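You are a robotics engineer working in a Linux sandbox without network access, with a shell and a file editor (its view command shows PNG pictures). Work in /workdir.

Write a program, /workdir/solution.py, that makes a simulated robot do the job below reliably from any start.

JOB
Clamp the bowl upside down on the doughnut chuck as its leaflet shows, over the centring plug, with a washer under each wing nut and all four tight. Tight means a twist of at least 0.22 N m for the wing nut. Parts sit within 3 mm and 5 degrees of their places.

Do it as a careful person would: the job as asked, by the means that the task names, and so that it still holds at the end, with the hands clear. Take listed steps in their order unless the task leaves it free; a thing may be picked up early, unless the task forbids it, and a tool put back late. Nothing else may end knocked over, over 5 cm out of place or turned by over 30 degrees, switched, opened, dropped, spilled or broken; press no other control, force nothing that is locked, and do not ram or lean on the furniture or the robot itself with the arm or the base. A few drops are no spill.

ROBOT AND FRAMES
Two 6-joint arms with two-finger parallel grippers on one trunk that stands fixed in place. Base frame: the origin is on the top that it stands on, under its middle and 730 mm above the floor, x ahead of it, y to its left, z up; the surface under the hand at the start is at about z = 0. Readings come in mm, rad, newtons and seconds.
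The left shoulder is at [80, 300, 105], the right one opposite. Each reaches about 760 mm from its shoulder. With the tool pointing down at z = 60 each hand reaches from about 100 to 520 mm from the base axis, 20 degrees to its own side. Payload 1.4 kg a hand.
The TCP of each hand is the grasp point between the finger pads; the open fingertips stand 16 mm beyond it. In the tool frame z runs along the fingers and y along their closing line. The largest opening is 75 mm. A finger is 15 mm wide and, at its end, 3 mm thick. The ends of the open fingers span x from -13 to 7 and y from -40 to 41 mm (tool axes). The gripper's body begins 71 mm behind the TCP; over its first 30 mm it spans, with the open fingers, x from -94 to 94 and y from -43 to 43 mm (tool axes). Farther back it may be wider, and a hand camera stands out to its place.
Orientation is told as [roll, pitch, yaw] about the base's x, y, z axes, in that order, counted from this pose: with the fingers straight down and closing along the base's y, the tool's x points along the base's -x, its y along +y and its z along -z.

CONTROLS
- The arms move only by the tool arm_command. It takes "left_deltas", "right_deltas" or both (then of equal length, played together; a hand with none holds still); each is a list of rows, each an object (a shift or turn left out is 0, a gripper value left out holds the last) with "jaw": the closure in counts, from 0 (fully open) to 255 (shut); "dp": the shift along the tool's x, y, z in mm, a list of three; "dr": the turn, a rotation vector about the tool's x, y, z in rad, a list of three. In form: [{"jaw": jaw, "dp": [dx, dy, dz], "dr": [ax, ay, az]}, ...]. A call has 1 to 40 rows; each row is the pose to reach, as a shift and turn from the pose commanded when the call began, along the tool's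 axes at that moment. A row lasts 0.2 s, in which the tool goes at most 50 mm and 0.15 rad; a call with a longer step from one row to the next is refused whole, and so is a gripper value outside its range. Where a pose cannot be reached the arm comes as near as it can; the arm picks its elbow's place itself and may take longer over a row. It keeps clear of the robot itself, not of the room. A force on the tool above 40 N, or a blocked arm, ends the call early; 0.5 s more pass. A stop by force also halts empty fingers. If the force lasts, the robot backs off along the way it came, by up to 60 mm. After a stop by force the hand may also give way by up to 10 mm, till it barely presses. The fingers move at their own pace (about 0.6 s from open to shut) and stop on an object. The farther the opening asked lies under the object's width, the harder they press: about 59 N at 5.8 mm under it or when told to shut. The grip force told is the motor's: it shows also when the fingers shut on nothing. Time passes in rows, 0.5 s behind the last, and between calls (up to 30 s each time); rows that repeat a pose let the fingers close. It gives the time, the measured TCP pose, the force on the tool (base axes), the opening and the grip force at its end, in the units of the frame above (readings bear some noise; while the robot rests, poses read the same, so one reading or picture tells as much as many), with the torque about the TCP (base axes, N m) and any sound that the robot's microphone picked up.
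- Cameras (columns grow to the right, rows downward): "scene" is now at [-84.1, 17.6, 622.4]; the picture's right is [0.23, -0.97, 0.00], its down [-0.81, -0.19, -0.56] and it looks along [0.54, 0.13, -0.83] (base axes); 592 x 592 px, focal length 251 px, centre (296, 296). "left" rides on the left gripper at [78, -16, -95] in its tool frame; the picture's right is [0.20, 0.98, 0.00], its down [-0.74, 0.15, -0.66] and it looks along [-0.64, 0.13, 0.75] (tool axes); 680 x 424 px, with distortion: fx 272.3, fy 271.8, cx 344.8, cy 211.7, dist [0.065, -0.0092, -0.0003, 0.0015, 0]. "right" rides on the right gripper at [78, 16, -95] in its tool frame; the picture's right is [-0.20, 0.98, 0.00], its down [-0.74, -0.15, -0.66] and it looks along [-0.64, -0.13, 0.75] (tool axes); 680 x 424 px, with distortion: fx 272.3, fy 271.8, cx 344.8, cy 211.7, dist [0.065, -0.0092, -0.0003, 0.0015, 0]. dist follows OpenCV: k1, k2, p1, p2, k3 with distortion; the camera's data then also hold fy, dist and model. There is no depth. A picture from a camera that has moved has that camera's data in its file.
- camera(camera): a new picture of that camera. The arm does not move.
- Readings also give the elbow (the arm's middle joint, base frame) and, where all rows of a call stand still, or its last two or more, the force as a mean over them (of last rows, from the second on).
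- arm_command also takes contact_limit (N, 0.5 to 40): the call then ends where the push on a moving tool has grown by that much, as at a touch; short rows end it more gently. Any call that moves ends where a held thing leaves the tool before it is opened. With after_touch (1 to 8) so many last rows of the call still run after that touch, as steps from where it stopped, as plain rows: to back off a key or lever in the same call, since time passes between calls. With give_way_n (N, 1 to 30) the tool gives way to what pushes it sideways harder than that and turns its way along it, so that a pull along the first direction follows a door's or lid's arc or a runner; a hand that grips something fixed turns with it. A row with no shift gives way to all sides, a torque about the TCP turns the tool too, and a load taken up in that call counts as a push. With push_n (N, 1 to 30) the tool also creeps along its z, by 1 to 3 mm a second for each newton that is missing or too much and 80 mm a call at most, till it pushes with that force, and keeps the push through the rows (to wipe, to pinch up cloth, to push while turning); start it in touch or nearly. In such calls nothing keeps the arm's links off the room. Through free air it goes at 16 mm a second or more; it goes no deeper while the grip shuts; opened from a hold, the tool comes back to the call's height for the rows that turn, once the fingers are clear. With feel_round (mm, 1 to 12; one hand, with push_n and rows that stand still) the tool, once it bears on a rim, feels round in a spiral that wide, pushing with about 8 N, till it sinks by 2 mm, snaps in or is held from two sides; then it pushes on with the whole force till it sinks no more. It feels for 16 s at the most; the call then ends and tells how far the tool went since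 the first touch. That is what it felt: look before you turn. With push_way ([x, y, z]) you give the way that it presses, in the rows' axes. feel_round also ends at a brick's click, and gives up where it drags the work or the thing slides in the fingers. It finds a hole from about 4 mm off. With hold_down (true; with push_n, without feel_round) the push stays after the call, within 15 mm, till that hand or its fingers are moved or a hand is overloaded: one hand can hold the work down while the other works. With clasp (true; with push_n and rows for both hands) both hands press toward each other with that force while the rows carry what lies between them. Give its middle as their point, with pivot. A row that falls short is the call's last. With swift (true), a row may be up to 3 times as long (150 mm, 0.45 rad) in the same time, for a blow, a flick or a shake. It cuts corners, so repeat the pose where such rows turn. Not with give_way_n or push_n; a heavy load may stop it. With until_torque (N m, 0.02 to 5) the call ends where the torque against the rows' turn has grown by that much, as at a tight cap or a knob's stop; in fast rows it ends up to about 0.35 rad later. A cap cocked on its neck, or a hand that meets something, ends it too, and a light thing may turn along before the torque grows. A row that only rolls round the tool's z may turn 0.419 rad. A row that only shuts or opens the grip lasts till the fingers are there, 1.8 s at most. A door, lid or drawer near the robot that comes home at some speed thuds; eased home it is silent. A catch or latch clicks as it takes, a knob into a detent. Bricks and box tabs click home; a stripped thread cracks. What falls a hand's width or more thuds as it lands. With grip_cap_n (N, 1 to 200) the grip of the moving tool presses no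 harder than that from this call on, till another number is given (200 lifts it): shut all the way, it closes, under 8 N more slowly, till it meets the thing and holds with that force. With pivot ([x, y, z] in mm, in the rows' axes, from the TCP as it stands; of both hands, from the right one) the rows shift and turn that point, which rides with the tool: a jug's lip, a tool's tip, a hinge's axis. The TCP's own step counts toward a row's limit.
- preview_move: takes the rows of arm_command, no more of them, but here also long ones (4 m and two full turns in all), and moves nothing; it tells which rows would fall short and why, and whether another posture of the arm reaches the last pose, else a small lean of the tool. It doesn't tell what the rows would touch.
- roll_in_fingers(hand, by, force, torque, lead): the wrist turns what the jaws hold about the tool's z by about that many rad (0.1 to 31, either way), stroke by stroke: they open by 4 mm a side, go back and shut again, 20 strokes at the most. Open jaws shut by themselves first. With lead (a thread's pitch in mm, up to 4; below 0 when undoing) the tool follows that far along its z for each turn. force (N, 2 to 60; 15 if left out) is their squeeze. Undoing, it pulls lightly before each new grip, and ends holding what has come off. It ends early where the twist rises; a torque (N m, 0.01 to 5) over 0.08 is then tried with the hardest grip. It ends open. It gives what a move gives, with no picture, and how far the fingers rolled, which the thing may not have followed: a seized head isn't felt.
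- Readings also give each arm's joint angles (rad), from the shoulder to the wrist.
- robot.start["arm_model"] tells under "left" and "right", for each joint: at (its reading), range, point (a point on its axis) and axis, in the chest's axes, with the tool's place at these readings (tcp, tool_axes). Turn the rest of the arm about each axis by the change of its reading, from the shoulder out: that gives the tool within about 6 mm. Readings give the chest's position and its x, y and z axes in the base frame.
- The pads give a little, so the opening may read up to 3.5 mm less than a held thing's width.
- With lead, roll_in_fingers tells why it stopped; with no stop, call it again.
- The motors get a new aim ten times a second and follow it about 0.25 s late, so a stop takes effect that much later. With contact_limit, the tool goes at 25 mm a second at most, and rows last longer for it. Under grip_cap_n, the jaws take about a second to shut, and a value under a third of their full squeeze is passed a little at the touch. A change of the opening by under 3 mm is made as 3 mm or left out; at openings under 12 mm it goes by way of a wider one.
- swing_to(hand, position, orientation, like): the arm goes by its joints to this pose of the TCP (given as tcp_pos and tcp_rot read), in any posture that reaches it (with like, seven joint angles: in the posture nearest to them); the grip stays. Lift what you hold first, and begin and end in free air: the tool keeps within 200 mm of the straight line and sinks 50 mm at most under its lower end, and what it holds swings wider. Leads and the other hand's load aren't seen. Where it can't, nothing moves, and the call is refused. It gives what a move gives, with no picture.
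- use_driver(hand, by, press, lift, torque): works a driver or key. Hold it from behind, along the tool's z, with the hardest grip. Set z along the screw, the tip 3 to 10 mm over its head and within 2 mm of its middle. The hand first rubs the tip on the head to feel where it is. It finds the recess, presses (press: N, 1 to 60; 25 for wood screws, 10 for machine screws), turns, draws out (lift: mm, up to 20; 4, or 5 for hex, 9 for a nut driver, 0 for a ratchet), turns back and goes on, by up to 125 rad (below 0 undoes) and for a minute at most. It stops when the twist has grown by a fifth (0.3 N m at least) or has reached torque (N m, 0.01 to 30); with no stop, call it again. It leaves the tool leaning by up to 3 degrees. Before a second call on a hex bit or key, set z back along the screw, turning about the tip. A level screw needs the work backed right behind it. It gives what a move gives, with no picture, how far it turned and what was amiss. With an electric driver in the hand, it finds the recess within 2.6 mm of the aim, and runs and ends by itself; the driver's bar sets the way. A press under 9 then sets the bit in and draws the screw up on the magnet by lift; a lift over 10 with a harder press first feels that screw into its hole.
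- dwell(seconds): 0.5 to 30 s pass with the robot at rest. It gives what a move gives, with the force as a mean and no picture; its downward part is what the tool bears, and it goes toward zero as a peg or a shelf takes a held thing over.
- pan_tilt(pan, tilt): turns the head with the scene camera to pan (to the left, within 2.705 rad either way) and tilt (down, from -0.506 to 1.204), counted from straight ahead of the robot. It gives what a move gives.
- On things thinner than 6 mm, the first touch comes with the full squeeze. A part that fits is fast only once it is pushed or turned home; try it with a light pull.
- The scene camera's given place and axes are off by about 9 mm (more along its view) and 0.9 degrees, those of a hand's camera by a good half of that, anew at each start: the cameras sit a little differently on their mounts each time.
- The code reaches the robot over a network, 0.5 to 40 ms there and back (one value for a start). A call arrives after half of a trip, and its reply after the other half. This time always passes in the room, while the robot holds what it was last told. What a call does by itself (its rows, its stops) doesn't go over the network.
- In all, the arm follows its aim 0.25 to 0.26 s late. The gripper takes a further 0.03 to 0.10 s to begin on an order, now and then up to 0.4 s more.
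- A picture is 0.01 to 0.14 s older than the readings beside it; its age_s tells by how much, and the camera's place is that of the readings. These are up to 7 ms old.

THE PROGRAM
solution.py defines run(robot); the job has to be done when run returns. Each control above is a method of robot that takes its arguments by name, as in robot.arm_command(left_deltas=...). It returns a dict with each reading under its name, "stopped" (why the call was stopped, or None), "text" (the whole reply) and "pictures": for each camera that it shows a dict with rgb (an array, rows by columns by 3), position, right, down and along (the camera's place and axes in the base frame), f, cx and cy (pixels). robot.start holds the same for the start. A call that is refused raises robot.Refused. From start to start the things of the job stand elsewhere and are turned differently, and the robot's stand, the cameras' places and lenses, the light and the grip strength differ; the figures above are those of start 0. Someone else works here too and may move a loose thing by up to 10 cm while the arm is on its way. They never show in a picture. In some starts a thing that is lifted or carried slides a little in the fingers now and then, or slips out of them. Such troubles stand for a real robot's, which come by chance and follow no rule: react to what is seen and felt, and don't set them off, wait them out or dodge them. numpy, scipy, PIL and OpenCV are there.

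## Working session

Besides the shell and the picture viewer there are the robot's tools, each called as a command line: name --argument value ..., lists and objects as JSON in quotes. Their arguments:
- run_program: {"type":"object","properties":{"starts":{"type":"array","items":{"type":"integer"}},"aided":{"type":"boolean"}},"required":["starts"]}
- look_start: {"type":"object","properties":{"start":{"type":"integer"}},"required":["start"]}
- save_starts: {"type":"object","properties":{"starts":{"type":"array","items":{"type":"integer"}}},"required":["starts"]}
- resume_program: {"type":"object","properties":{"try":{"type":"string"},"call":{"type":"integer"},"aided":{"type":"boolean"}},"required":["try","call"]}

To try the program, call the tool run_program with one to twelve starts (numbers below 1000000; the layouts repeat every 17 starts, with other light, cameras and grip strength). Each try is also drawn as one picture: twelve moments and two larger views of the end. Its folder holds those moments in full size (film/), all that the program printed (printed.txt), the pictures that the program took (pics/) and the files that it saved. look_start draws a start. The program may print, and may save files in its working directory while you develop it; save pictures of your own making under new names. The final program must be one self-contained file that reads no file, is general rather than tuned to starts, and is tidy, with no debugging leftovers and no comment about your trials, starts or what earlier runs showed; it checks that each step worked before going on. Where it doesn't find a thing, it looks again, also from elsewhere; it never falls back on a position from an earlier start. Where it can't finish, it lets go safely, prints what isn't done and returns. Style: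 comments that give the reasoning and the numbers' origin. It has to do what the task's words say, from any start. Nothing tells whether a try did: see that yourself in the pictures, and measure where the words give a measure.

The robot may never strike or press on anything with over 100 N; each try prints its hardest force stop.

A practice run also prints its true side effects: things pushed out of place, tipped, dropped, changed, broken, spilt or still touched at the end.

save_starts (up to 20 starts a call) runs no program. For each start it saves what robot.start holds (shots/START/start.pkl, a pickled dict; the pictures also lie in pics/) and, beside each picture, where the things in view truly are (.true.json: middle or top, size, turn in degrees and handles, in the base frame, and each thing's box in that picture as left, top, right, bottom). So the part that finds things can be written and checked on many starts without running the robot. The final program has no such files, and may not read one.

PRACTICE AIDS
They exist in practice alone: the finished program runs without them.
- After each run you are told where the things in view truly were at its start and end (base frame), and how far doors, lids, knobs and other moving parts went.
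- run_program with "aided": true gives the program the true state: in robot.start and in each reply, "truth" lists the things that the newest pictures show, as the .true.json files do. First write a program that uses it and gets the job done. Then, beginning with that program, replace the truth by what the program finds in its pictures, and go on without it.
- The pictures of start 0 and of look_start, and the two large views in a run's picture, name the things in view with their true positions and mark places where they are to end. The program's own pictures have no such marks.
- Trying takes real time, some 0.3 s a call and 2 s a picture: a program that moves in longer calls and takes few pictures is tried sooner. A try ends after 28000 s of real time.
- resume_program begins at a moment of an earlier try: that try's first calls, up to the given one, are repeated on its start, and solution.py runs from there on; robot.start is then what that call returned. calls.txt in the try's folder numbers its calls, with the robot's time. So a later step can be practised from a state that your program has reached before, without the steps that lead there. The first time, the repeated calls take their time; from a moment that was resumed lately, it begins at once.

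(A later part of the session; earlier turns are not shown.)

```bash
cd /workdir; mkdir -p view; python3 -c "
import json,pickle,numpy as np,cv2
ims=[]
for s in range(17):
    d=pickle.load(open(f'shots/{s}/start.pkl','rb'))
    print('==',s,d['head pan, tilt'],d['left_tcp_pos'],d['right_tcp_pos'],d['pictures']['scene']['position'],d['pictures']['scene']['f'],d['pictures']['left']['f'], d['chest position'])
    seen=set()
    for c in ['scene','left','right']:
        for t in json.load(open(f'shots/{s}/pics/000_{c}.true.json'))['things']:
            k=(t['name'],tuple(t['centre']))
            if k in seen: continue
            seen.add(k)
            print('   ',t['name'],t['centre'],t['size'],t['yaw'],t['tilt'],t['foot_top_z'],{a:b for a,b in t.items() if a not in ('name','centre','size','yaw','tilt','foot_top_z','box')} or '')
    ims.append(d['pictures']['scene']['rgb'][:,:,::-1])
for i in range(0,17,6):
    g=ims[i:i+6]
    while len(g)<6: g.append(np.zeros_like(ims[0]))
    cv2.imwrite(f'view/scenes{i}.png',np.vstack([np.hstack(g[:3]),np.hstack(g[3:])]))
"
```

```text
== 0 [0.229, 0.983] [394.3, 296.0, 116.9] [396.4, -295.9, 122.0] [-84.1  17.6 622.4] 251.4 272.3 [-0.0, -0.1, 105.0]
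    centring plug [771.0, -101.0, 13.0] [107.0, 107.0, 25.0] 104.0 0 [0.0, 25.0] 
    turned bowl [768.0, 138.0, 28.0] [123.0, 123.0, 56.0] 145.0 0 [0.0, 56.0] 
    plywood clamp ring [302.0, 237.0, 19.0] [190.0, 190.0, 12.0] -9.0 8 [-5.0, 42.0] 
    steel washer [117.0, -44.0, 19.0] [23.0, 23.0, 2.0] 7.0 0 [18.0, 21.0] 
    steel washer [172.0, -37.0, 19.0] [23.0, 23.0, 2.0] 7.0 0 [18.0, 21.0] 
    steel washer [228.0, -31.0, 19.0] [23.0, 23.0, 2.0] 7.0 0 [18.0, 21.0] 
    steel washer [284.0, -24.0, 19.0] [23.0, 23.0, 2.0] 7.0 0 [18.0, 21.0] 
    wing nut [380.0, -68.0, 6.0] [39.0, 15.0, 20.0] -85.0 96 [-2.0, 15.0] 
    wing nut [450.0, 123.0, 6.0] [39.0, 15.0, 20.0] -149.0 96 [-2.0, 15.0] 
    wing nut [329.0, -46.0, 6.0] [39.0, 15.0, 20.0] 115.0 96 [-2.0, 15.0] 
    wing nut [161.0, -109.0, 6.0] [39.0, 15.0, 20.0] -162.0 96 [-2.0, 15.0] 
    ring rest [222.0, 262.0, 8.0] [170.0, 82.0, 16.0] -8.0 0 [0.0, 16.0] 
    long peg board [197.0, -10.0, 11.0] [220.0, 92.0, 22.0] 7.0 0 [0.0, 22.0] 
    chuck leaflet [760.0, 334.0, 133.0] [420.0, 193.0, 265.0] 0.0 0 [0.0, 265.0] 
== 1 [-0.281, 1.122] [397.1, 295.7, 115.3] [397.0, -295.5, 121.0] [-95.6 -18.6 612.2] 289.8 272.3 [-0.1, -0.0, 105.0]
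    centring plug [123.0, -471.0, 13.0] [107.0, 107.0, 25.0] 173.0 0 [0.0, 25.0] 
    turned bowl [340.0, -511.0, 28.0] [123.0, 123.0, 56.0] -156.0 0 [0.0, 56.0] 
    plywood clamp ring [500.0, 144.0, 21.0] [190.0, 190.0, 12.0] -91.0 9 [-6.0, 48.0] 
    steel washer [272.0, 286.0, 19.0] [23.0, 23.0, 2.0] -115.0 0 [18.0, 21.0] 
    steel washer [248.0, 236.0, 19.0] [23.0, 23.0, 2.0] -115.0 0 [18.0, 21.0] 
    steel washer [224.0, 185.0, 19.0] [23.0, 23.0, 2.0] -115.0 0 [18.0, 21.0] 
    steel washer [200.0, 134.0, 19.0] [23.0, 23.0, 2.0] -115.0 0 [18.0, 21.0] 
    wing nut [121.0, 121.0, 6.0] [39.0, 15.0, 20.0] -104.0 96 [-2.0, 15.0] 
    wing nut [262.0, -11.0, 6.0] [39.0, 15.0, 20.0] -82.0 96 [-2.0, 15.0] 
    wing nut [498.0, -33.0, 6.0] [39.0, 15.0, 20.0] -71.0 96 [-2.0, 15.0] 
    wing nut [382.0, -132.0, 6.0] [39.0, 15.0, 20.0] 132.0 96 [-2.0, 15.0] 
    ring rest [493.0, 198.0, 8.0] [170.0, 82.0, 16.0] -96.0 0 [0.0, 16.0] 
    long peg board [257.0, 200.0, 11.0] [220.0, 92.0, 22.0] -115.0 0 [0.0, 22.0] 
    chuck leaflet [584.0, -410.0, 133.0] [420.0, 193.0, 265.0] -90.0 0 [0.0, 265.0] 
== 2 [-0.047, 1.061] [396.6, 295.2, 115.4] [396.6, -295.8, 120.4] [-88.2  -3.4 616.5] 242.7 272.3 [-0.0, -0.1, 105.1]
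    centring plug [151.0, -43.0, 13.0] [107.0, 107.0, 25.0] 141.0 0 [0.0, 25.0] 
    turned bowl [343.0, -409.0, 28.0] [123.0, 123.0, 56.0] 27.0 0 [0.0, 56.0] 
    plywood clamp ring [568.0, 269.0, 16.0] [190.0, 190.0, 12.0] -116.0 6 [-3.0, 35.0] 
    steel washer [225.0, 296.0, 19.0] [23.0, 23.0, 2.0] -68.0 0 [18.0, 21.0] 
    steel washer [246.0, 244.0, 19.0] [23.0, 23.0, 2.0] -68.0 0 [18.0, 21.0] 
    steel washer [267.0, 192.0, 19.0] [23.0, 23.0, 2.0] -68.0 0 [18.0, 21.0] 
    steel washer [288.0, 141.0, 19.0] [23.0, 23.0, 2.0] -68.0 0 [18.0, 21.0] 
    wing nut [395.0, 128.0, 6.0] [39.0, 15.0, 20.0] -89.0 96 [-2.0, 15.0] 
    wing nut [461.0, 80.0, 6.0] [39.0, 15.0, 20.0] 45.0 96 [-2.0, 15.0] 
    wing nut [276.0, 406.0, 6.0] [39.0, 15.0, 20.0] -156.0 96 [-2.0, 15.0] 
    wing nut [142.0, 236.0, 6.0] [39.0, 15.0, 20.0] -160.0 96 [-2.0, 15.0] 
    ring rest [472.0, 287.0, 8.0] [170.0, 82.0, 16.0] -98.0 0 [0.0, 16.0] 
    chuck leaflet [569.0, -319.0, 133.0] [420.0, 193.0, 265.0] -91.0 0 [0.0, 265.0] 
    long peg board [279.0, 227.0, 11.0] [220.0, 92.0, 22.0] -68.0 0 [0.0, 22.0] 
== 3 [-0.143, 1.002] [396.3, 296.1, 115.7] [397.0, -296.0, 121.3] [-84.4 -10.8 620.9] 247.7 272.3 [0.1, 0.0, 105.1]
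    centring plug [198.0, -36.0, 13.0] [107.0, 107.0, 25.0] -139.0 0 [0.0, 25.0] 
    turned bowl [306.0, -425.0, 28.0] [123.0, 123.0, 56.0] -10.0 0 [0.0, 56.0] 
    plywood clamp ring [603.0, 261.0, 17.0] [190.0, 190.0, 12.0] -151.0 7 [-2.0, 36.0] 
    steel washer [314.0, 321.0, 19.0] [23.0, 23.0, 2.0] -95.0 0 [18.0, 21.0] 
    steel washer [310.0, 265.0, 19.0] [23.0, 23.0, 2.0] -95.0 0 [18.0, 21.0] 
    steel washer [305.0, 210.0, 19.0] [23.0, 23.0, 2.0] -95.0 0 [18.0, 21.0] 
    steel washer [300.0, 154.0, 19.0] [23.0, 23.0, 2.0] -95.0 0 [18.0, 21.0] 
    wing nut [217.0, 177.0, 6.0] [39.0, 15.0, 20.0] 155.0 96 [-2.0, 15.0] 
    wing nut [503.0, 81.0, 6.0] [39.0, 15.0, 20.0] -175.0 96 [-2.0, 15.0] 
    wing nut [356.0, 335.0, 14.0] [39.0, 15.0, 20.0] 65.0 115 [3.0, 25.0] 
    wing nut [394.0, 245.0, 10.0] [39.0, 15.0, 20.0] -97.0 0 [0.0, 20.0] 
    long peg board [331.0, 235.0, 11.0] [220.0, 92.0, 22.0] -95.0 0 [0.0, 22.0] 
    chuck leaflet [608.0, -266.0, 133.0] [420.0, 193.0, 265.0] -91.0 0 [0.0, 265.0] 
    ring rest [584.0, 328.0, 8.0] [170.0, 82.0, 16.0] -121.0 0 [0.0, 16.0] 
    turned spindle [413.0, -700.0, 21.0] [18.0, 18.0, 177.0] -90.0 90 [12.0, 30.0] 
    acorn finial [267.0, -686.0, 13.0] [21.0, 21.0, 25.0] -90.0 0 [0.0, 25.0] 
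== 4 [-0.394, 0.965] [397.3, 295.9, 125.8] [398.8, -296.2, 126.8] [-87.  -30.4 623.7] 276.2 272.3 [-0.1, 0.0, 104.9]
    centring plug [139.0, -487.0, 13.0] [107.0, 107.0, 25.0] -173.0 0 [0.0, 25.0] 
    turned bowl [163.0, -638.0, 28.0] [123.0, 123.0, 56.0] 101.0 0 [0.0, 56.0] 
    plywood clamp ring [479.0, -163.0, 6.0] [190.0, 190.0, 12.0] -104.0 0 [0.0, 12.0] 
    steel washer [106.0, 153.0, 19.0] [23.0, 23.0, 2.0] -76.0 0 [18.0, 21.0] 
    steel washer [120.0, 99.0, 19.0] [23.0, 23.0, 2.0] -76.0 0 [18.0, 21.0] 
    steel washer [133.0, 44.0, 19.0] [23.0, 23.0, 2.0] -76.0 0 [18.0, 21.0] 
    steel washer [147.0, -10.0, 19.0] [23.0, 23.0, 2.0] -76.0 0 [18.0, 21.0] 
    wing nut [263.0, 216.0, 6.0] [39.0, 15.0, 20.0] 73.0 96 [-2.0, 15.0] 
    wing nut [214.0, -82.0, 6.0] [39.0, 15.0, 20.0] -79.0 96 [-2.0, 15.0] 
    wing nut [195.0, -232.0, 6.0] [39.0, 15.0, 20.0] 178.0 96 [-2.0, 15.0] 
    wing nut [298.0, -273.0, 6.0] [39.0, 15.0, 20.0] -90.0 96 [-2.0, 15.0] 
    ring rest [405.0, 100.0, 8.0] [170.0, 82.0, 16.0] -90.0 0 [0.0, 16.0] 
    chuck leaflet [495.0, -531.0, 133.0] [420.0, 193.0, 265.0] -102.0 0 [0.0, 265.0] 
    long peg board [150.0, 77.0, 11.0] [220.0, 92.0, 22.0] -76.0 0 [0.0, 22.0] 
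== 5 [-0.527, 1.004] [397.3, 295.8, 103.4] [386.4, -220.6, 122.5] [-94.  -38.4 620.8] 221.6 272.3 [0.0, 0.1, 104.8]
    centring plug [0.0, -549.0, 13.0] [107.0, 107.0, 25.0] 157.0 0 [0.0, 25.0] 
    turned bowl [241.0, -631.0, 28.0] [123.0, 123.0, 56.0] -84.0 0 [0.0, 56.0] 
    plywood clamp ring [374.0, -143.0, 6.0] [190.0, 190.0, 12.0] 162.0 0 [0.0, 12.0] 
    steel washer [91.0, 154.0, 19.0] [23.0, 23.0, 2.0] -90.0 0 [18.0, 21.0] 
    steel washer [91.0, 98.0, 19.0] [23.0, 23.0, 2.0] -90.0 0 [18.0, 21.0] 
    steel washer [91.0, 42.0, 19.0] [23.0, 23.0, 2.0] -90.0 0 [18.0, 21.0] 
    steel washer [91.0, -14.0, 19.0] [23.0, 23.0, 2.0] -90.0 0 [18.0, 21.0] 
    wing nut [122.0, 220.0, 6.0] [39.0, 15.0, 20.0] 45.0 96 [-2.0, 15.0] 
    wing nut [70.0, -81.0, 6.0] [39.0, 15.0, 20.0] -41.0 96 [-2.0, 15.0] 
    wing nut [160.0, -87.0, 6.0] [39.0, 15.0, 20.0] 170.0 96 [-2.0, 15.0] 
    wing nut [148.0, -214.0, 6.0] [39.0, 15.0, 20.0] -180.0 96 [-2.0, 15.0] 
    ring rest [305.0, 100.0, 8.0] [170.0, 82.0, 16.0] -90.0 0 [0.0, 16.0] 
    chuck leaflet [470.0, -564.0, 133.0] [420.0, 193.0, 265.0] -92.0 0 [0.0, 265.0] 
    long peg board [115.0, 70.0, 11.0] [220.0, 92.0, 22.0] -90.0 0 [0.0, 22.0] 
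== 6 [0.038, 0.878] [396.9, 296.0, 115.3] [396.9, -296.0, 120.7] [-75.1   3.3 631. ] 227.6 272.3 [-0.2, -0.2, 104.9]
    centring plug [168.0, -108.0, 13.0] [107.0, 107.0, 25.0] 98.0 0 [0.0, 25.0] 
    turned bowl [376.0, -304.0, 28.0] [123.0, 123.0, 56.0] -112.0 0 [0.0, 56.0] 
    plywood clamp ring [525.0, 439.0, 17.0] [190.0, 190.0, 12.0] 57.0 6 [-4.0, 38.0] 
    steel washer [231.0, 366.0, 19.0] [23.0, 23.0, 2.0] -91.0 0 [18.0, 21.0] 
    steel washer [230.0, 310.0, 19.0] [23.0, 23.0, 2.0] -91.0 0 [18.0, 21.0] 
    steel washer [229.0, 254.0, 19.0] [23.0, 23.0, 2.0] -91.0 0 [18.0, 21.0] 
    steel washer [228.0, 198.0, 19.0] [23.0, 23.0, 2.0] -91.0 0 [18.0, 21.0] 
    wing nut [420.0, 125.0, 6.0] [39.0, 15.0, 20.0] 105.0 96 [-2.0, 15.0] 
    wing nut [289.0, 348.0, 14.0] [39.0, 15.0, 20.0] 122.0 115 [3.0, 25.0] 
    wing nut [368.0, 135.0, 6.0] [39.0, 15.0, 20.0] 128.0 96 [-2.0, 15.0] 
    wing nut [488.0, 103.0, 6.0] [39.0, 15.0, 20.0] -134.0 96 [-2.0, 15.0] 
    ring rest [444.0, 407.0, 8.0] [170.0, 82.0, 16.0] -113.0 0 [0.0, 16.0] 
    long peg board [254.0, 281.0, 11.0] [220.0, 92.0, 22.0] -91.0 0 [0.0, 22.0] 
    chuck leaflet [625.0, -275.0, 133.0] [420.0, 193.0, 265.0] -89.0 0 [0.0, 265.0] 
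    turned spindle [413.0, -700.0, 21.0] [18.0, 18.0, 177.0] -90.0 90 [12.0, 30.0] 
    acorn finial [267.0, -686.0, 13.0] [21.0, 21.0, 25.0] -90.0 0 [0.0, 25.0] 
== 7 [0.061, 1.0] [393.5, 295.7, 116.2] [397.3, -295.7, 120.4] [-83.5   4.7 621.1] 255.6 272.3 [-0.1, 0.2, 105.0]
    centring plug [134.0, -143.0, 13.0] [107.0, 107.0, 25.0] 47.0 0 [0.0, 25.0] 
    turned bowl [439.0, -317.0, 28.0] [123.0, 123.0, 56.0] 111.0 0 [0.0, 56.0] 
    plywood clamp ring [574.0, 376.0, 18.0] [190.0, 190.0, 12.0] -31.0 7 [-5.0, 40.0] 
    steel washer [257.0, 368.0, 19.0] [23.0, 23.0, 2.0] -86.0 0 [18.0, 21.0] 
    steel washer [261.0, 312.0, 19.0] [23.0, 23.0, 2.0] -86.0 0 [18.0, 21.0] 
    steel washer [265.0, 257.0, 19.0] [23.0, 23.0, 2.0] -86.0 0 [18.0, 21.0] 
    steel washer [269.0, 201.0, 19.0] [23.0, 23.0, 2.0] -86.0 0 [18.0, 21.0] 
    wing nut [168.0, 262.0, 6.0] [39.0, 15.0, 20.0] 143.0 96 [-2.0, 15.0] 
    wing nut [513.0, 93.0, 6.0] [39.0, 15.0, 20.0] -136.0 96 [-2.0, 15.0] 
    wing nut [301.0, 479.0, 6.0] [39.0, 15.0, 20.0] -122.0 96 [-2.0, 15.0] 
    wing nut [215.0, 118.0, 6.0] [39.0, 15.0, 20.0] 130.0 96 [-2.0, 15.0] 
    long peg board [287.0, 286.0, 11.0] [220.0, 92.0, 22.0] -86.0 0 [0.0, 22.0] 
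    ring rest [507.0, 323.0, 8.0] [170.0, 82.0, 16.0] -79.0 0 [0.0, 16.0] 
    chuck leaflet [634.0, -260.0, 133.0] [420.0, 193.0, 265.0] -90.0 0 [0.0, 265.0] 
    turned spindle [413.0, -700.0, 21.0] [18.0, 18.0, 177.0] -90.0 90 [12.0, 30.0] 
    acorn finial [267.0, -686.0, 13.0] [21.0, 21.0, 25.0] -90.0 0 [0.0, 25.0] 
== 8 [-0.024, 1.082] [183.4, 530.8, 116.6] [395.3, -296.2, 122.5] [-89.6  -1.8 615. ] 249.9 272.3 [-0.0, 0.0, 105.0]
    centring plug [176.0, -192.0, 13.0] [107.0, 107.0, 25.0] 177.0 0 [0.0, 25.0] 
    turned bowl [344.0, -393.0, 28.0] [123.0, 123.0, 56.0] 93.0 0 [0.0, 56.0] 
    plywood clamp ring [611.0, 361.0, 17.0] [190.0, 190.0, 12.0] 119.0 7 [-1.0, 36.0] 
    steel washer [237.0, 435.0, 19.0] [23.0, 23.0, 2.0] -91.0 0 [18.0, 21.0] 
    steel washer [236.0, 379.0, 19.0] [23.0, 23.0, 2.0] -91.0 0 [18.0, 21.0] 
    steel washer [236.0, 323.0, 19.0] [23.0, 23.0, 2.0] -91.0 0 [18.0, 21.0] 
    steel washer [235.0, 267.0, 19.0] [23.0, 23.0, 2.0] -91.0 0 [18.0, 21.0] 
    wing nut [144.0, 287.0, 6.0] [39.0, 15.0, 20.0] -24.0 96 [-2.0, 15.0] 
    wing nut [413.0, 158.0, 6.0] [39.0, 15.0, 20.0] -52.0 96 [-2.0, 15.0] 
    wing nut [161.0, 348.0, 6.0] [39.0, 15.0, 20.0] -116.0 96 [-2.0, 15.0] 
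    wing nut [360.0, 165.0, 6.0] [39.0, 15.0, 20.0] 127.0 96 [-2.0, 15.0] 
    long peg board [260.0, 351.0, 11.0] [220.0, 92.0, 22.0] -91.0 0 [0.0, 22.0] 
    chuck leaflet [634.0, -260.0, 133.0] [420.0, 193.0, 265.0] -90.0 0 [0.0, 265.0] 
    turned spindle [413.0, -700.0, 21.0] [18.0, 18.0, 177.0] -90.0 90 [12.0, 30.0] 
    acorn finial [267.0, -686.0, 13.0] [21.0, 21.0, 25.0] -90.0 0 [0.0, 25.0] 
    ring rest [553.0, 298.0, 8.0] [170.0, 82.0, 16.0] -102.0 0 [0.0, 16.0] 
== 9 [0.103, 1.021] [396.1, 295.7, 115.0] [397.4, -295.7, 120.4] [-85.3   7.8 619.4] 269.9 272.3 [0.1, -0.0, 105.2]
    centring plug [196.0, -159.0, 13.0] [107.0, 107.0, 25.0] -64.0 0 [0.0, 25.0] 
    turned bowl [384.0, -306.0, 28.0] [123.0, 123.0, 56.0] -95.0 0 [0.0, 56.0] 
    plywood clamp ring [515.0, 316.0, 21.0] [190.0, 190.0, 12.0] -172.0 9 [-2.0, 44.0] 
    steel washer [293.0, 296.0, 19.0] [23.0, 23.0, 2.0] -107.0 0 [18.0, 21.0] 
    steel washer [276.0, 242.0, 19.0] [23.0, 23.0, 2.0] -107.0 0 [18.0, 21.0] 
    steel washer [260.0, 189.0, 19.0] [23.0, 23.0, 2.0] -107.0 0 [18.0, 21.0] 
    steel washer [244.0, 135.0, 19.0] [23.0, 23.0, 2.0] -107.0 0 [18.0, 21.0] 
    wing nut [172.0, 207.0, 6.0] [39.0, 15.0, 20.0] 5.0 96 [-2.0, 15.0] 
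    wing nut [556.0, 133.0, 6.0] [39.0, 15.0, 20.0] 102.0 96 [-2.0, 15.0] 
    wing nut [320.0, -11.0, 6.0] [39.0, 15.0, 20.0] 27.0 96 [-2.0, 15.0] 
    ring rest [480.0, 271.0, 8.0] [170.0, 82.0, 16.0] -116.0 0 [0.0, 16.0] 
    long peg board [291.0, 209.0, 11.0] [220.0, 92.0, 22.0] -107.0 0 [0.0, 22.0] 
    chuck leaflet [611.0, -212.0, 133.0] [420.0, 193.0, 265.0] -95.0 0 [0.0, 265.0] 
    turned spindle [413.0, -700.0, 21.0] [18.0, 18.0, 177.0] -90.0 90 [12.0, 30.0] 
    acorn finial [267.0, -686.0, 13.0] [21.0, 21.0, 25.0] -90.0 0 [0.0, 25.0] 
== 10 [0.017, 1.042] [194.9, 625.7, 112.7] [397.3, -295.6, 120.7] [-86.6   1.2 617.9] 307.8 272.3 [0.1, 0.1, 105.1]
    centring plug [153.0, -88.0, 13.0] [107.0, 107.0, 25.0] -59.0 0 [0.0, 25.0] 
    turned bowl [311.0, -406.0, 28.0] [123.0, 123.0, 56.0] 10.0 0 [0.0, 56.0] 
    plywood clamp ring [561.0, 319.0, 16.0] [190.0, 190.0, 12.0] 178.0 6 [-3.0, 35.0] 
    steel washer [269.0, 390.0, 19.0] [23.0, 23.0, 2.0] -97.0 0 [18.0, 21.0] 
    steel washer [263.0, 335.0, 19.0] [23.0, 23.0, 2.0] -97.0 0 [18.0, 21.0] 
    steel washer [256.0, 279.0, 19.0] [23.0, 23.0, 2.0] -97.0 0 [18.0, 21.0] 
    steel washer [250.0, 223.0, 19.0] [23.0, 23.0, 2.0] -97.0 0 [18.0, 21.0] 
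    wing nut [233.0, 458.0, 6.0] [39.0, 15.0, 20.0] -46.0 96 [-2.0, 15.0] 
    wing nut [283.0, 461.0, 6.0] [39.0, 15.0, 20.0] 114.0 96 [-2.0, 15.0] 
    wing nut [172.0, 224.0, 6.0] [39.0, 15.0, 20.0] -38.0 96 [-2.0, 15.0] 
    wing nut [530.0, 135.0, 6.0] [39.0, 15.0, 20.0] 174.0 96 [-2.0, 15.0] 
    chuck leaflet [575.0, -366.0, 133.0] [420.0, 193.0, 265.0] -79.0 0 [0.0, 265.0] 
    long peg board [283.0, 304.0, 11.0] [220.0, 92.0, 22.0] -97.0 0 [0.0, 22.0] 
    turned spindle [413.0, -700.0, 21.0] [18.0, 18.0, 177.0] -90.0 90 [12.0, 30.0] 
    acorn finial [267.0, -686.0, 13.0] [21.0, 21.0, 25.0] -90.0 0 [0.0, 25.0] 
== 11 [-0.311, 1.021] [397.8, 295.6, 115.7] [397.5, -296.7, 120.6] [-88.5 -22.9 619.5] 239.7 272.3 [-0.1, 0.0, 105.1]
    centring plug [109.0, -577.0, 13.0] [107.0, 107.0, 25.0] 112.0 0 [0.0, 25.0] 
    turned bowl [365.0, -604.0, 28.0] [123.0, 123.0, 56.0] -82.0 0 [0.0, 56.0] 
    plywood clamp ring [481.0, 235.0, 18.0] [190.0, 190.0, 12.0] 156.0 7 [-3.0, 39.0] 
    steel washer [98.0, 162.0, 19.0] [23.0, 23.0, 2.0] -58.0 0 [18.0, 21.0] 
    steel washer [128.0, 115.0, 19.0] [23.0, 23.0, 2.0] -58.0 0 [18.0, 21.0] 
    steel washer [158.0, 68.0, 19.0] [23.0, 23.0, 2.0] -58.0 0 [18.0, 21.0] 
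    steel washer [188.0, 20.0, 19.0] [23.0, 23.0, 2.0] -58.0 0 [18.0, 21.0] 
    wing nut [159.0, -138.0, 6.0] [39.0, 15.0, 20.0] -45.0 96 [-2.0, 15.0] 
    wing nut [217.0, -179.0, 6.0] [39.0, 15.0, 20.0] -70.0 96 [-2.0, 15.0] 
    wing nut [218.0, -94.0, 6.0] [39.0, 15.0, 20.0] 118.0 96 [-2.0, 15.0] 
    wing nut [443.0, -107.0, 6.0] [39.0, 15.0, 20.0] -161.0 96 [-2.0, 15.0] 
    ring rest [468.0, 129.0, 8.0] [170.0, 82.0, 16.0] -96.0 0 [0.0, 16.0] 
    chuck leaflet [584.0, -510.0, 133.0] [420.0, 193.0, 265.0] -90.0 0 [0.0, 265.0] 
    long peg board [163.0, 104.0, 11.0] [220.0, 92.0, 22.0] -58.0 0 [0.0, 22.0] 
== 12 [-0.021, 1.107] [399.1, 296.2, 119.9] [396.7, -295.8, 120.7] [-91.7  -1.5 613.2] 224.8 272.3 [0.0, -0.0, 104.8]
    centring plug [256.0, -329.0, 13.0] [107.0, 107.0, 25.0] -101.0 0 [0.0, 25.0] 
    turned bowl [418.0, -280.0, 28.0] [123.0, 123.0, 56.0] -83.0 0 [0.0, 56.0] 
    plywood clamp ring [506.0, 214.0, 22.0] [190.0, 190.0, 12.0] -126.0 0 [16.0, 28.0] 
    steel washer [268.0, 420.0, 19.0] [23.0, 23.0, 2.0] -86.0 0 [18.0, 21.0] 
    steel washer [271.0, 364.0, 19.0] [23.0, 23.0, 2.0] -86.0 0 [18.0, 21.0] 
    steel washer [275.0, 308.0, 19.0] [23.0, 23.0, 2.0] -86.0 0 [18.0, 21.0] 
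    steel washer [279.0, 253.0, 19.0] [23.0, 23.0, 2.0] -86.0 0 [18.0, 21.0] 
    wing nut [160.0, 138.0, 6.0] [39.0, 15.0, 20.0] -58.0 96 [-2.0, 15.0] 
    wing nut [336.0, 301.0, 13.0] [39.0, 15.0, 20.0] 45.0 124 [0.0, 27.0] 
    wing nut [159.0, 18.0, 6.0] [39.0, 15.0, 20.0] 4.0 96 [-2.0, 15.0] 
    ring rest [484.0, 243.0, 8.0] [170.0, 82.0, 16.0] -59.0 0 [0.0, 16.0] 
    long peg board [297.0, 338.0, 11.0] [220.0, 92.0, 22.0] -86.0 0 [0.0, 22.0] 
    chuck leaflet [621.0, -247.0, 133.0] [420.0, 193.0, 265.0] -89.0 0 [0.0, 265.0] 
    turned spindle [413.0, -700.0, 21.0] [18.0, 18.0, 177.0] -90.0 90 [12.0, 30.0] 
    acorn finial [267.0, -686.0, 13.0] [21.0, 21.0, 25.0] -90.0 0 [0.0, 25.0] 
== 13 [-0.241, 0.923] [387.5, 220.9, 125.3] [396.2, -296.0, 121.8] [-80.4 -19.6 627.1] 267.3 272.3 [-0.0, 0.1, 105.0]
    centring plug [391.0, -522.0, 13.0] [107.0, 107.0, 25.0] -48.0 0 [0.0, 25.0] 
    turned bowl [740.0, -466.0, 28.0] [123.0, 123.0, 56.0] 37.0 0 [0.0, 56.0] 
    plywood clamp ring [399.0, 88.0, 6.0] [190.0, 190.0, 12.0] -56.0 0 [0.0, 12.0] 
    steel washer [47.0, -152.0, 19.0] [23.0, 23.0, 2.0] -21.0 0 [18.0, 21.0] 
    steel washer [99.0, -172.0, 19.0] [23.0, 23.0, 2.0] -21.0 0 [18.0, 21.0] 
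    steel washer [152.0, -192.0, 19.0] [23.0, 23.0, 2.0] -21.0 0 [18.0, 21.0] 
    steel washer [204.0, -212.0, 19.0] [23.0, 23.0, 2.0] -21.0 0 [18.0, 21.0] 
    wing nut [309.0, -45.0, 6.0] [39.0, 15.0, 20.0] -10.0 96 [-2.0, 15.0] 
    wing nut [178.0, 22.0, 6.0] [39.0, 15.0, 20.0] 162.0 96 [-2.0, 15.0] 
    wing nut [462.0, -105.0, 6.0] [39.0, 15.0, 20.0] -178.0 96 [-2.0, 15.0] 
    wing nut [289.0, -112.0, 6.0] [39.0, 15.0, 20.0] 39.0 96 [-2.0, 15.0] 
    ring rest [238.0, 201.0, 8.0] [170.0, 82.0, 16.0] -60.0 0 [0.0, 16.0] 
    long peg board [134.0, -159.0, 11.0] [220.0, 92.0, 22.0] -21.0 0 [0.0, 22.0] 
    chuck leaflet [773.0, -160.0, 133.0] [420.0, 193.0, 265.0] -45.0 0 [0.0, 265.0] 
== 14 [-0.312, 0.887] [397.0, 295.8, 114.8] [397.3, -296.3, 120.6] [-79.8 -26.  630.2] 237.6 272.3 [0.0, 0.1, 105.0]
    centring plug [135.0, -448.0, 13.0] [107.0, 107.0, 25.0] 165.0 0 [0.0, 25.0] 
    turned bowl [316.0, -623.0, 28.0] [123.0, 123.0, 56.0] 99.0 0 [0.0, 56.0] 
    plywood clamp ring [303.0, -194.0, 6.0] [190.0, 190.0, 12.0] 39.0 0 [0.0, 12.0] 
    steel washer [170.0, 182.0, 19.0] [23.0, 23.0, 2.0] -96.0 0 [18.0, 21.0] 
    steel washer [164.0, 126.0, 19.0] [23.0, 23.0, 2.0] -96.0 0 [18.0, 21.0] 
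    steel washer [158.0, 71.0, 19.0] [23.0, 23.0, 2.0] -96.0 0 [18.0, 21.0] 
    steel washer [152.0, 15.0, 19.0] [23.0, 23.0, 2.0] -96.0 0 [18.0, 21.0] 
    wing nut [319.0, -19.0, 6.0] [39.0, 15.0, 20.0] 106.0 96 [-2.0, 15.0] 
    wing nut [302.0, 239.0, 6.0] [39.0, 15.0, 20.0] 35.0 96 [-2.0, 15.0] 
    wing nut [307.0, 155.0, 6.0] [39.0, 15.0, 20.0] -55.0 96 [-2.0, 15.0] 
    wing nut [481.0, 73.0, 6.0] [39.0, 15.0, 20.0] -131.0 96 [-2.0, 15.0] 
    ring rest [405.0, 100.0, 8.0] [170.0, 82.0, 16.0] -90.0 0 [0.0, 16.0] 
    chuck leaflet [577.0, -514.0, 133.0] [420.0, 193.0, 265.0] -91.0 0 [0.0, 265.0] 
    long peg board [185.0, 96.0, 11.0] [220.0, 92.0, 22.0] -96.0 0 [0.0, 22.0] 
== 15 [0.251, 1.019] [396.3, 296.0, 118.4] [395.4, -296.4, 124.3] [-87.2  18.7 619.5] 287.1 272.3 [0.0, 0.0, 105.1]
    centring plug [603.0, -106.0, 13.0] [107.0, 107.0, 25.0] 6.0 0 [0.0, 25.0] 
    turned bowl [796.0, 123.0, 28.0] [123.0, 123.0, 56.0] -153.0 0 [0.0, 56.0] 
    plywood clamp ring [413.0, 339.0, 15.0] [190.0, 190.0, 12.0] 2.0 6 [-4.0, 34.0] 
    steel washer [100.0, -48.0, 19.0] [23.0, 23.0, 2.0] -2.0 0 [18.0, 21.0] 
    steel washer [156.0, -50.0, 19.0] [23.0, 23.0, 2.0] -2.0 0 [18.0, 21.0] 
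    steel washer [212.0, -52.0, 19.0] [23.0, 23.0, 2.0] -2.0 0 [18.0, 21.0] 
    steel washer [268.0, -55.0, 19.0] [23.0, 23.0, 2.0] -2.0 0 [18.0, 21.0] 
    wing nut [334.0, -51.0, 6.0] [39.0, 15.0, 20.0] 118.0 96 [-2.0, 15.0] 
    wing nut [262.0, -131.0, 6.0] [39.0, 15.0, 20.0] 136.0 96 [-2.0, 15.0] 
    wing nut [393.0, -29.0, 6.0] [39.0, 15.0, 20.0] -153.0 96 [-2.0, 15.0] 
    wing nut [125.0, 64.0, 6.0] [39.0, 15.0, 20.0] 37.0 96 [-2.0, 15.0] 
    ring rest [278.0, 259.0, 8.0] [170.0, 82.0, 16.0] -7.0 0 [0.0, 16.0] 
    long peg board [185.0, -27.0, 11.0] [220.0, 92.0, 22.0] -2.0 0 [0.0, 22.0] 
    chuck leaflet [760.0, 334.0, 133.0] [420.0, 193.0, 265.0] 0.0 0 [0.0, 265.0] 
== 16 [-0.565, 0.979] [395.8, 295.9, 115.1] [397.2, -295.5, 121.0] [-94.1 -41.9 622.6] 233.2 272.3 [-0.0, 0.1, 105.0]
    centring plug [96.0, -453.0, 13.0] [107.0, 107.0, 25.0] -72.0 0 [0.0, 25.0] 
    turned bowl [352.0, -608.0, 28.0] [123.0, 123.0, 56.0] -104.0 0 [0.0, 56.0] 
    plywood clamp ring [594.0, -106.0, 6.0] [190.0, 190.0, 12.0] 54.0 0 [0.0, 12.0] 
    steel washer [204.0, 122.0, 19.0] [23.0, 23.0, 2.0] -129.0 0 [18.0, 21.0] 
    steel washer [169.0, 79.0, 19.0] [23.0, 23.0, 2.0] -129.0 0 [18.0, 21.0] 
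    steel washer [134.0, 35.0, 19.0] [23.0, 23.0, 2.0] -129.0 0 [18.0, 21.0] 
    steel washer [98.0, -9.0, 19.0] [23.0, 23.0, 2.0] -129.0 0 [18.0, 21.0] 
    wing nut [301.0, -113.0, 6.0] [39.0, 15.0, 20.0] -53.0 96 [-2.0, 15.0] 
    wing nut [92.0, -159.0, 6.0] [39.0, 15.0, 20.0] -110.0 96 [-2.0, 15.0] 
    wing nut [203.0, -180.0, 6.0] [39.0, 15.0, 20.0] -163.0 96 [-2.0, 15.0] 
    wing nut [344.0, -249.0, 6.0] [39.0, 15.0, 20.0] 90.0 96 [-2.0, 15.0] 
    chuck leaflet [566.0, -519.0, 133.0] [420.0, 193.0, 265.0] -91.0 0 [0.0, 265.0] 
    ring rest [565.0, 91.0, 8.0] [170.0, 82.0, 16.0] -107.0 0 [0.0, 16.0] 
    long peg board [170.0, 42.0, 11.0] [220.0, 92.0, 22.0] -129.0 0 [0.0, 22.0] 
```

View /workdir/view/scenes0.png

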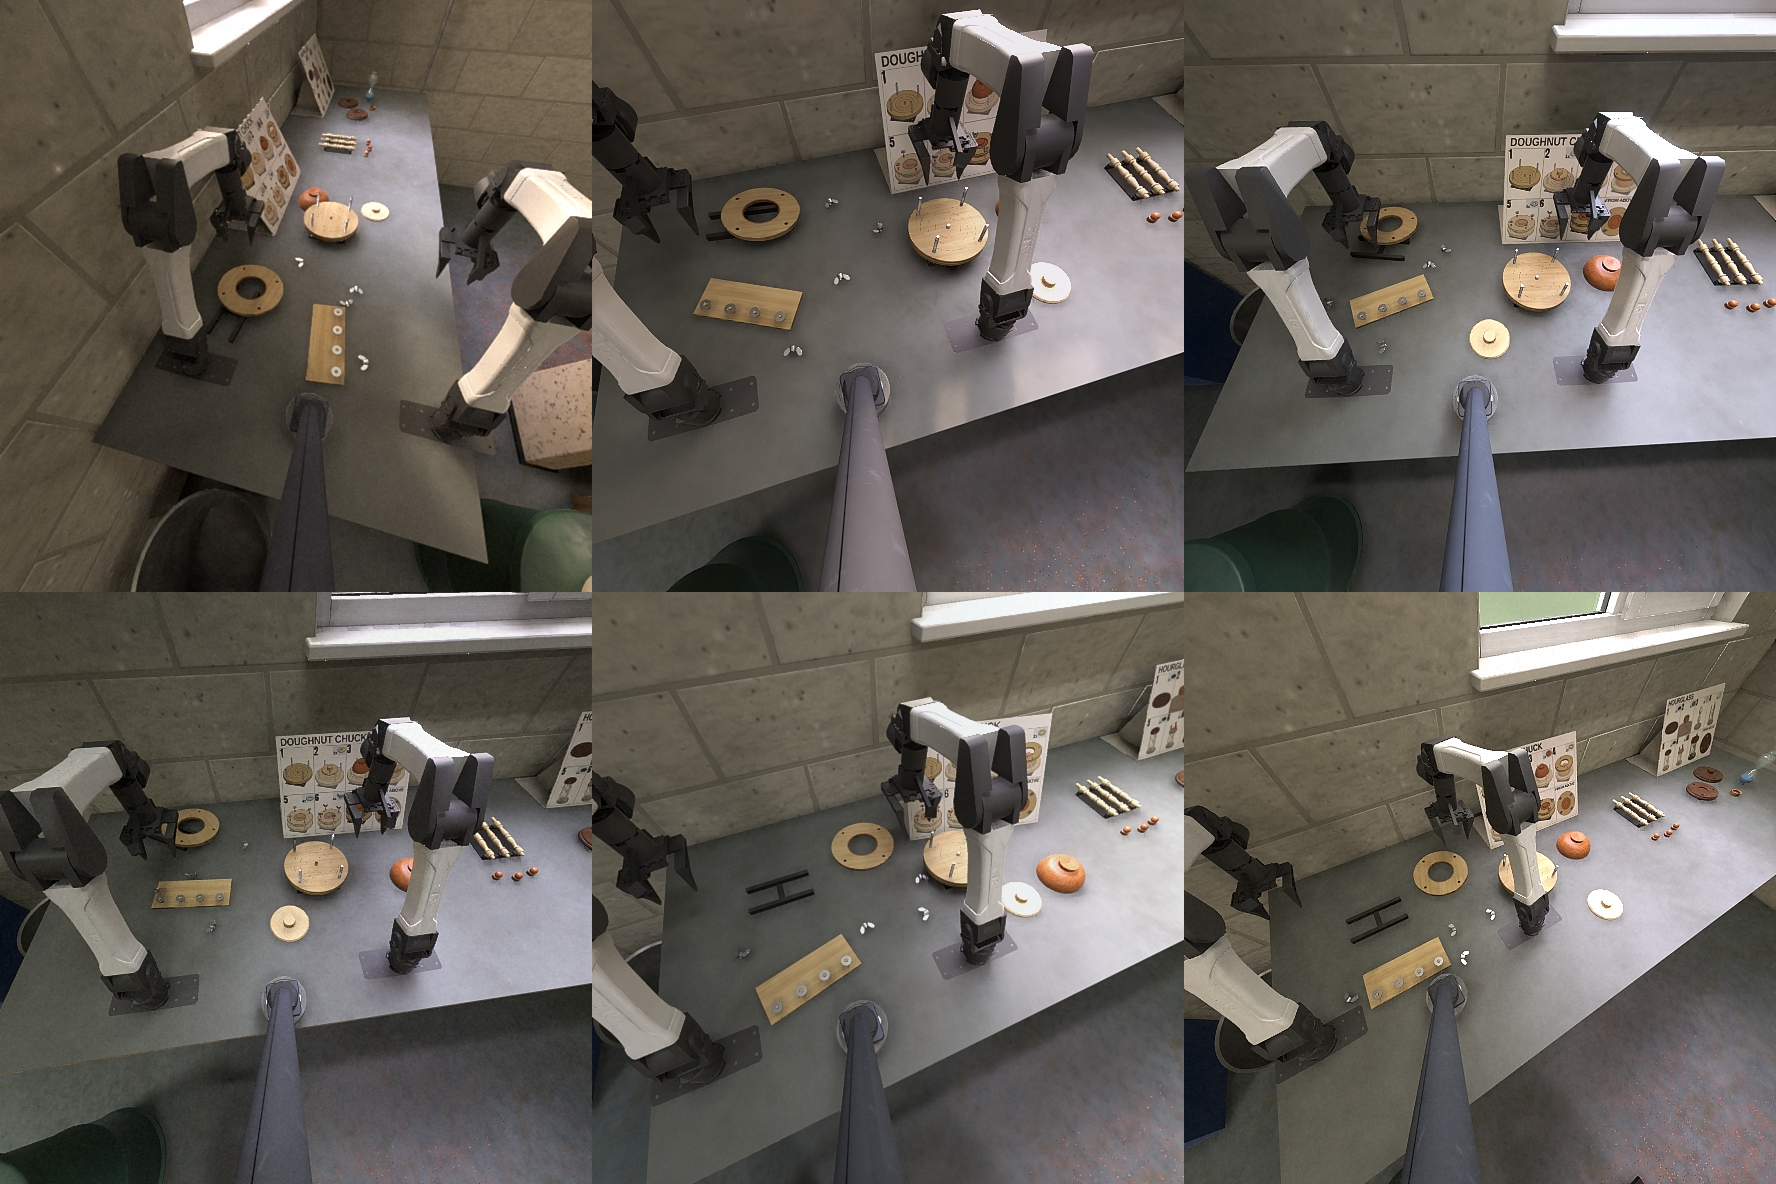

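View /workdir/view/scenes6.png

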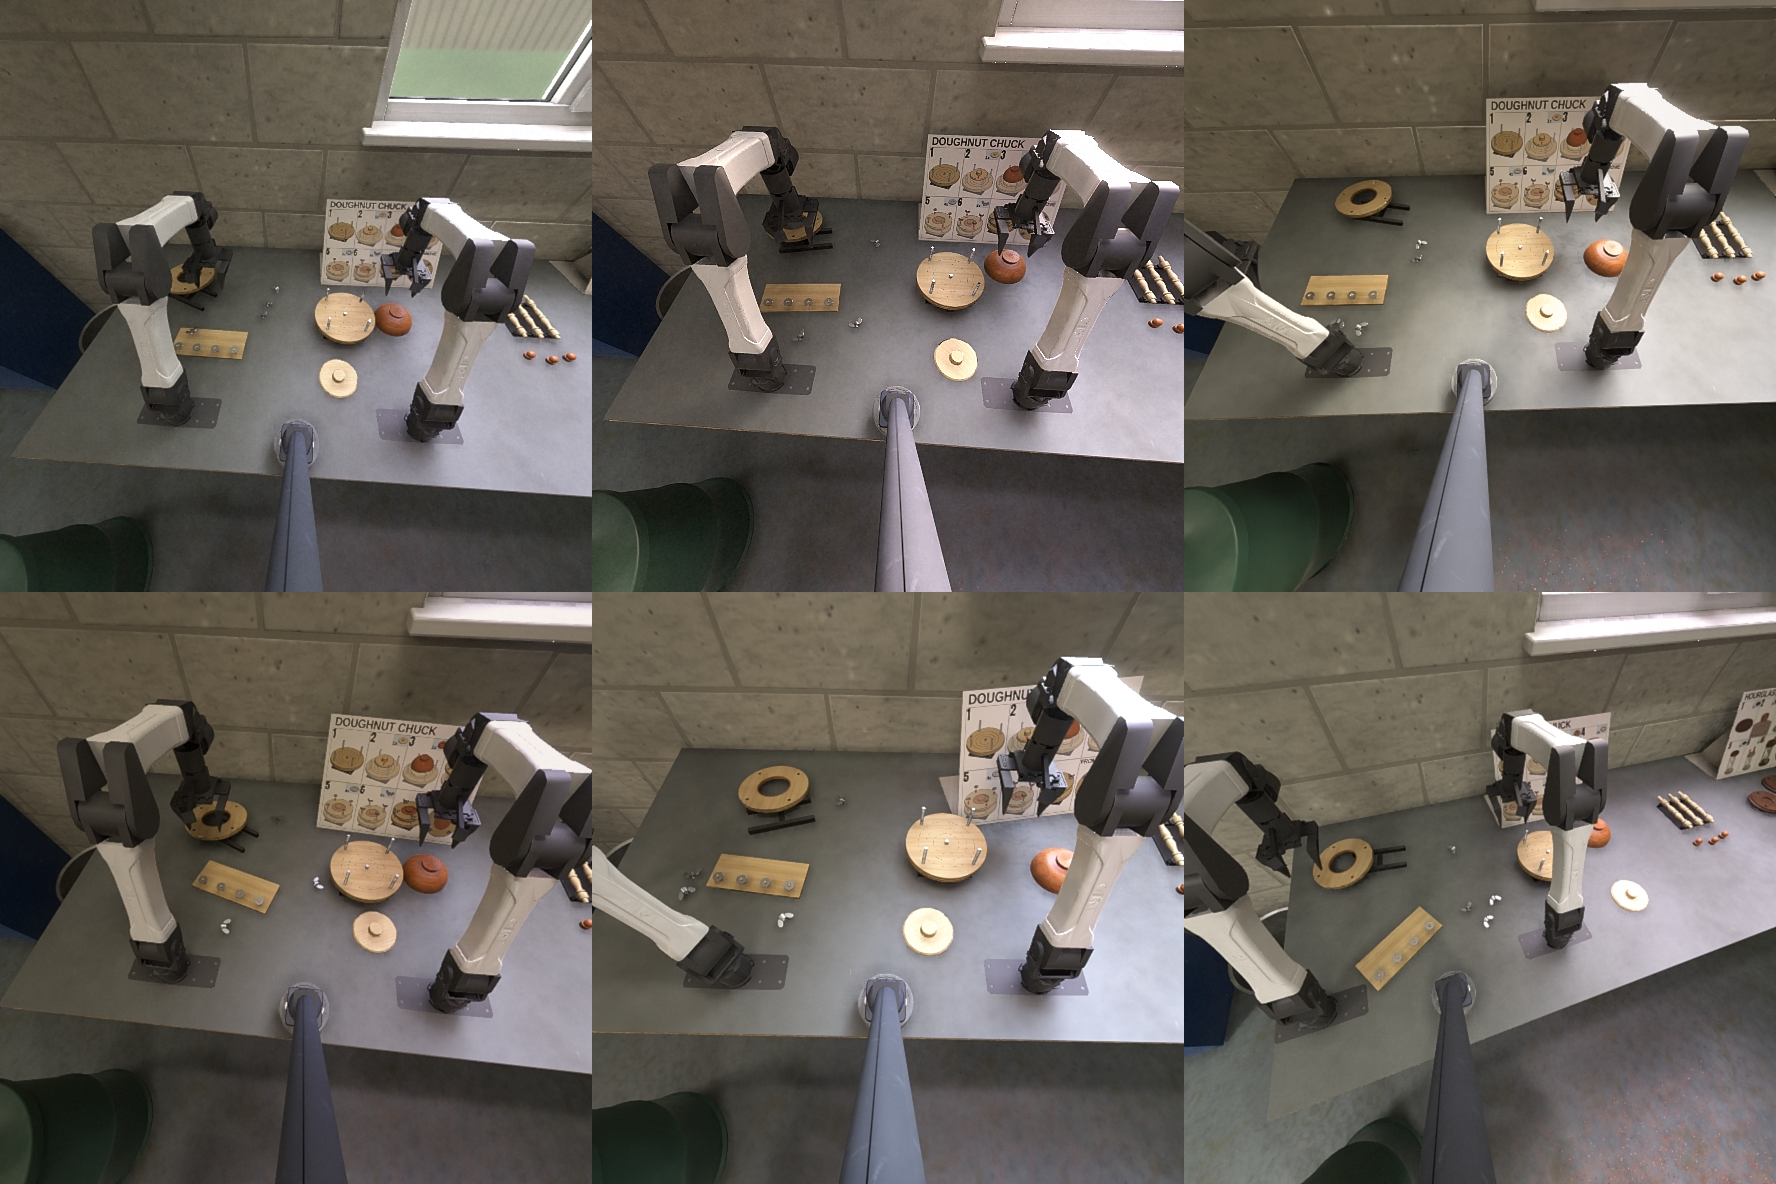

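View /workdir/view/scenes12.png

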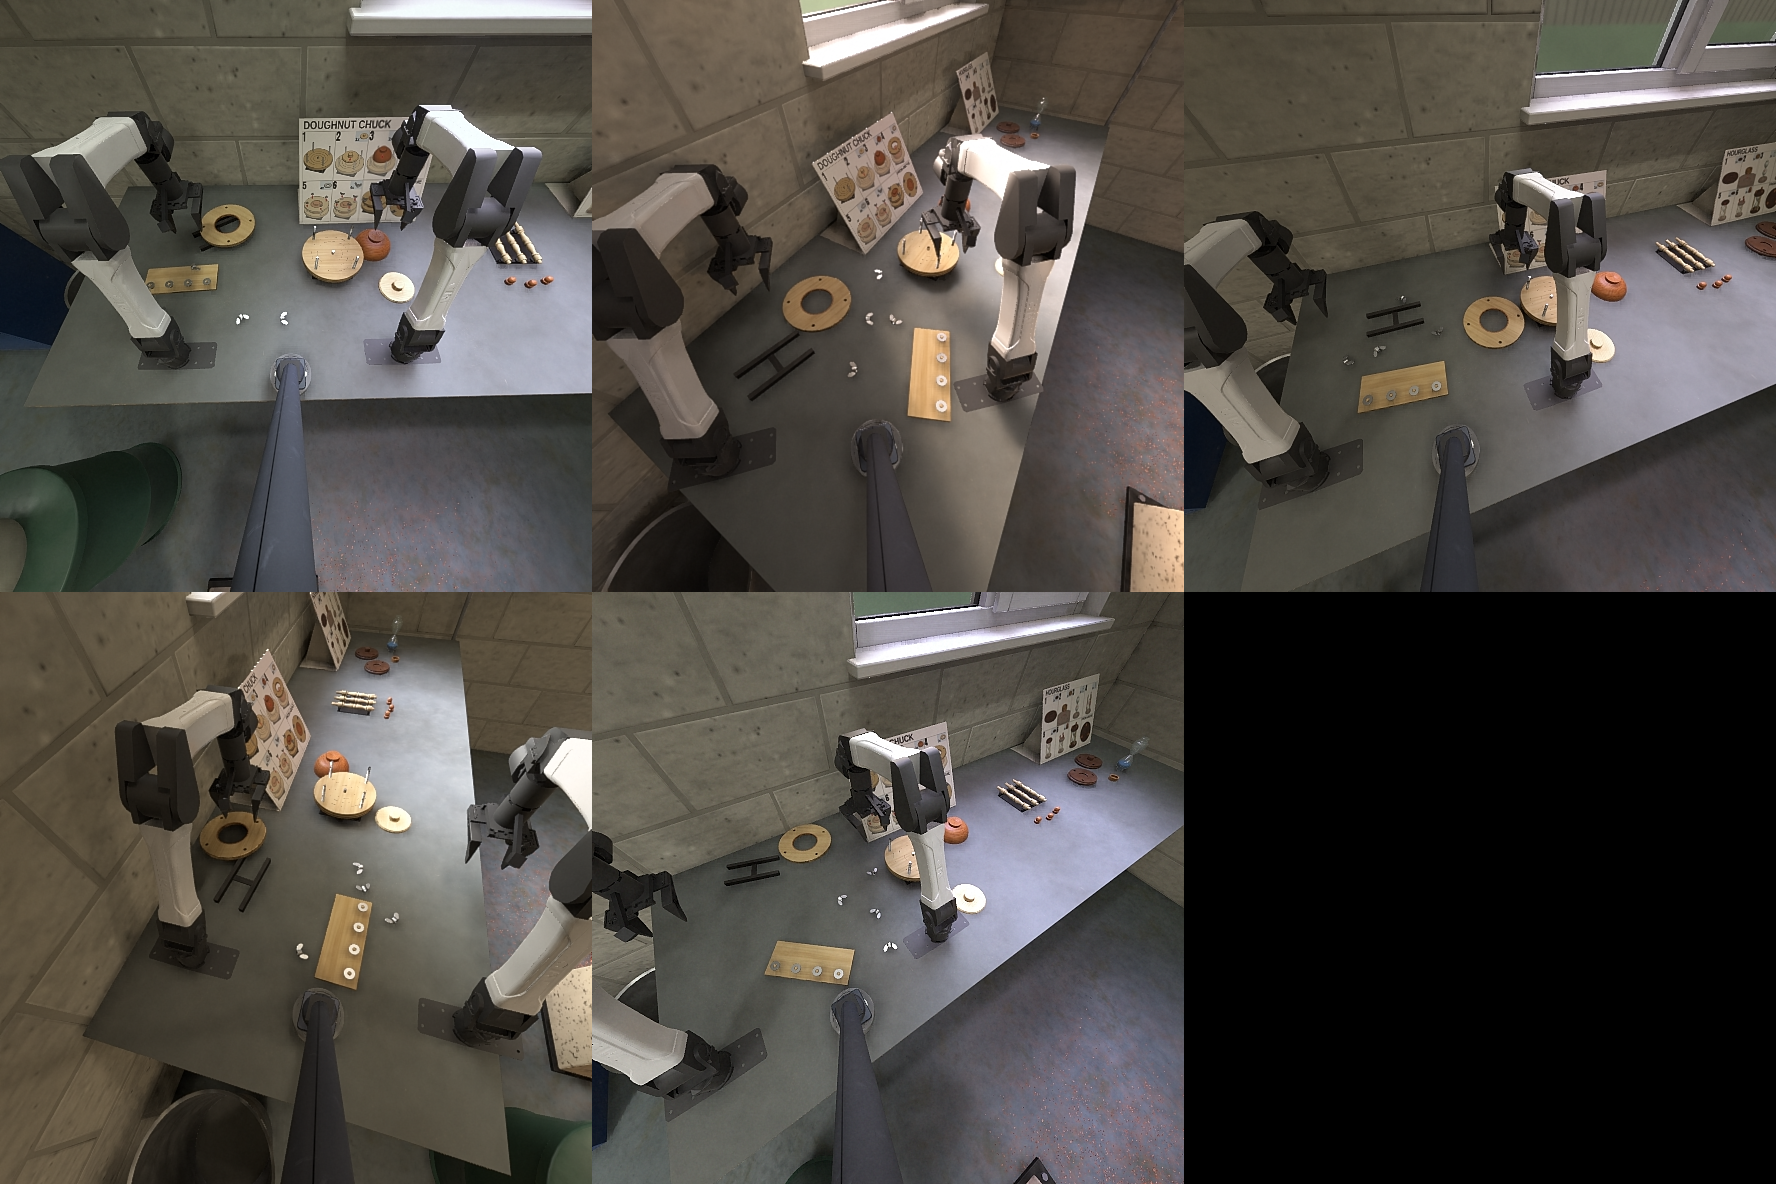

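look_start --start 3

```text
time_s: 0.0
left_tcp_pos: [396.3, 296.1, 115.7]
left_tcp_rot: [-0.005, 0.019, 0.002]
left_wrist_force: [0.1, 0.0, -0.8]
left_moment: [-0.02, 0.0, -0.04]
left_gripper_width: 75.0
left_finger_force: 0.0
left_joint angles: [0.009, 0.442, 0.0, 1.325, 1.393, 1.566, 0.009]
left_elbow: [192.9, 299.1, 344.2]
right_tcp_pos: [397.0, -296.0, 121.3]
right_tcp_rot: [0.005, 0.03, -0.009]
right_wrist_force: [-0.1, 0.3, 1.0]
right_moment: [0.01, 0.0, 0.0]
right_gripper_width: 75.0
right_finger_force: 0.1
right_joint angles: [0.007, 0.457, 0.0, 1.281, 1.433, 1.566, 0.016]
right_elbow: [197.0, -299.1, 341.8]
chest position: [0.1, 0.0, 105.1]
chest axes: [[1.0, 0.0, 0.0], [0.0, 1.0, 0.0], [0.0, 0.0, 1.0]]
head pan, tilt: [-0.143, 1.002]
pictures: runs/002_start3/pics/000_scene.png, runs/002_start3/pics/000_right.png, runs/002_start3/pics/000_left.png
```

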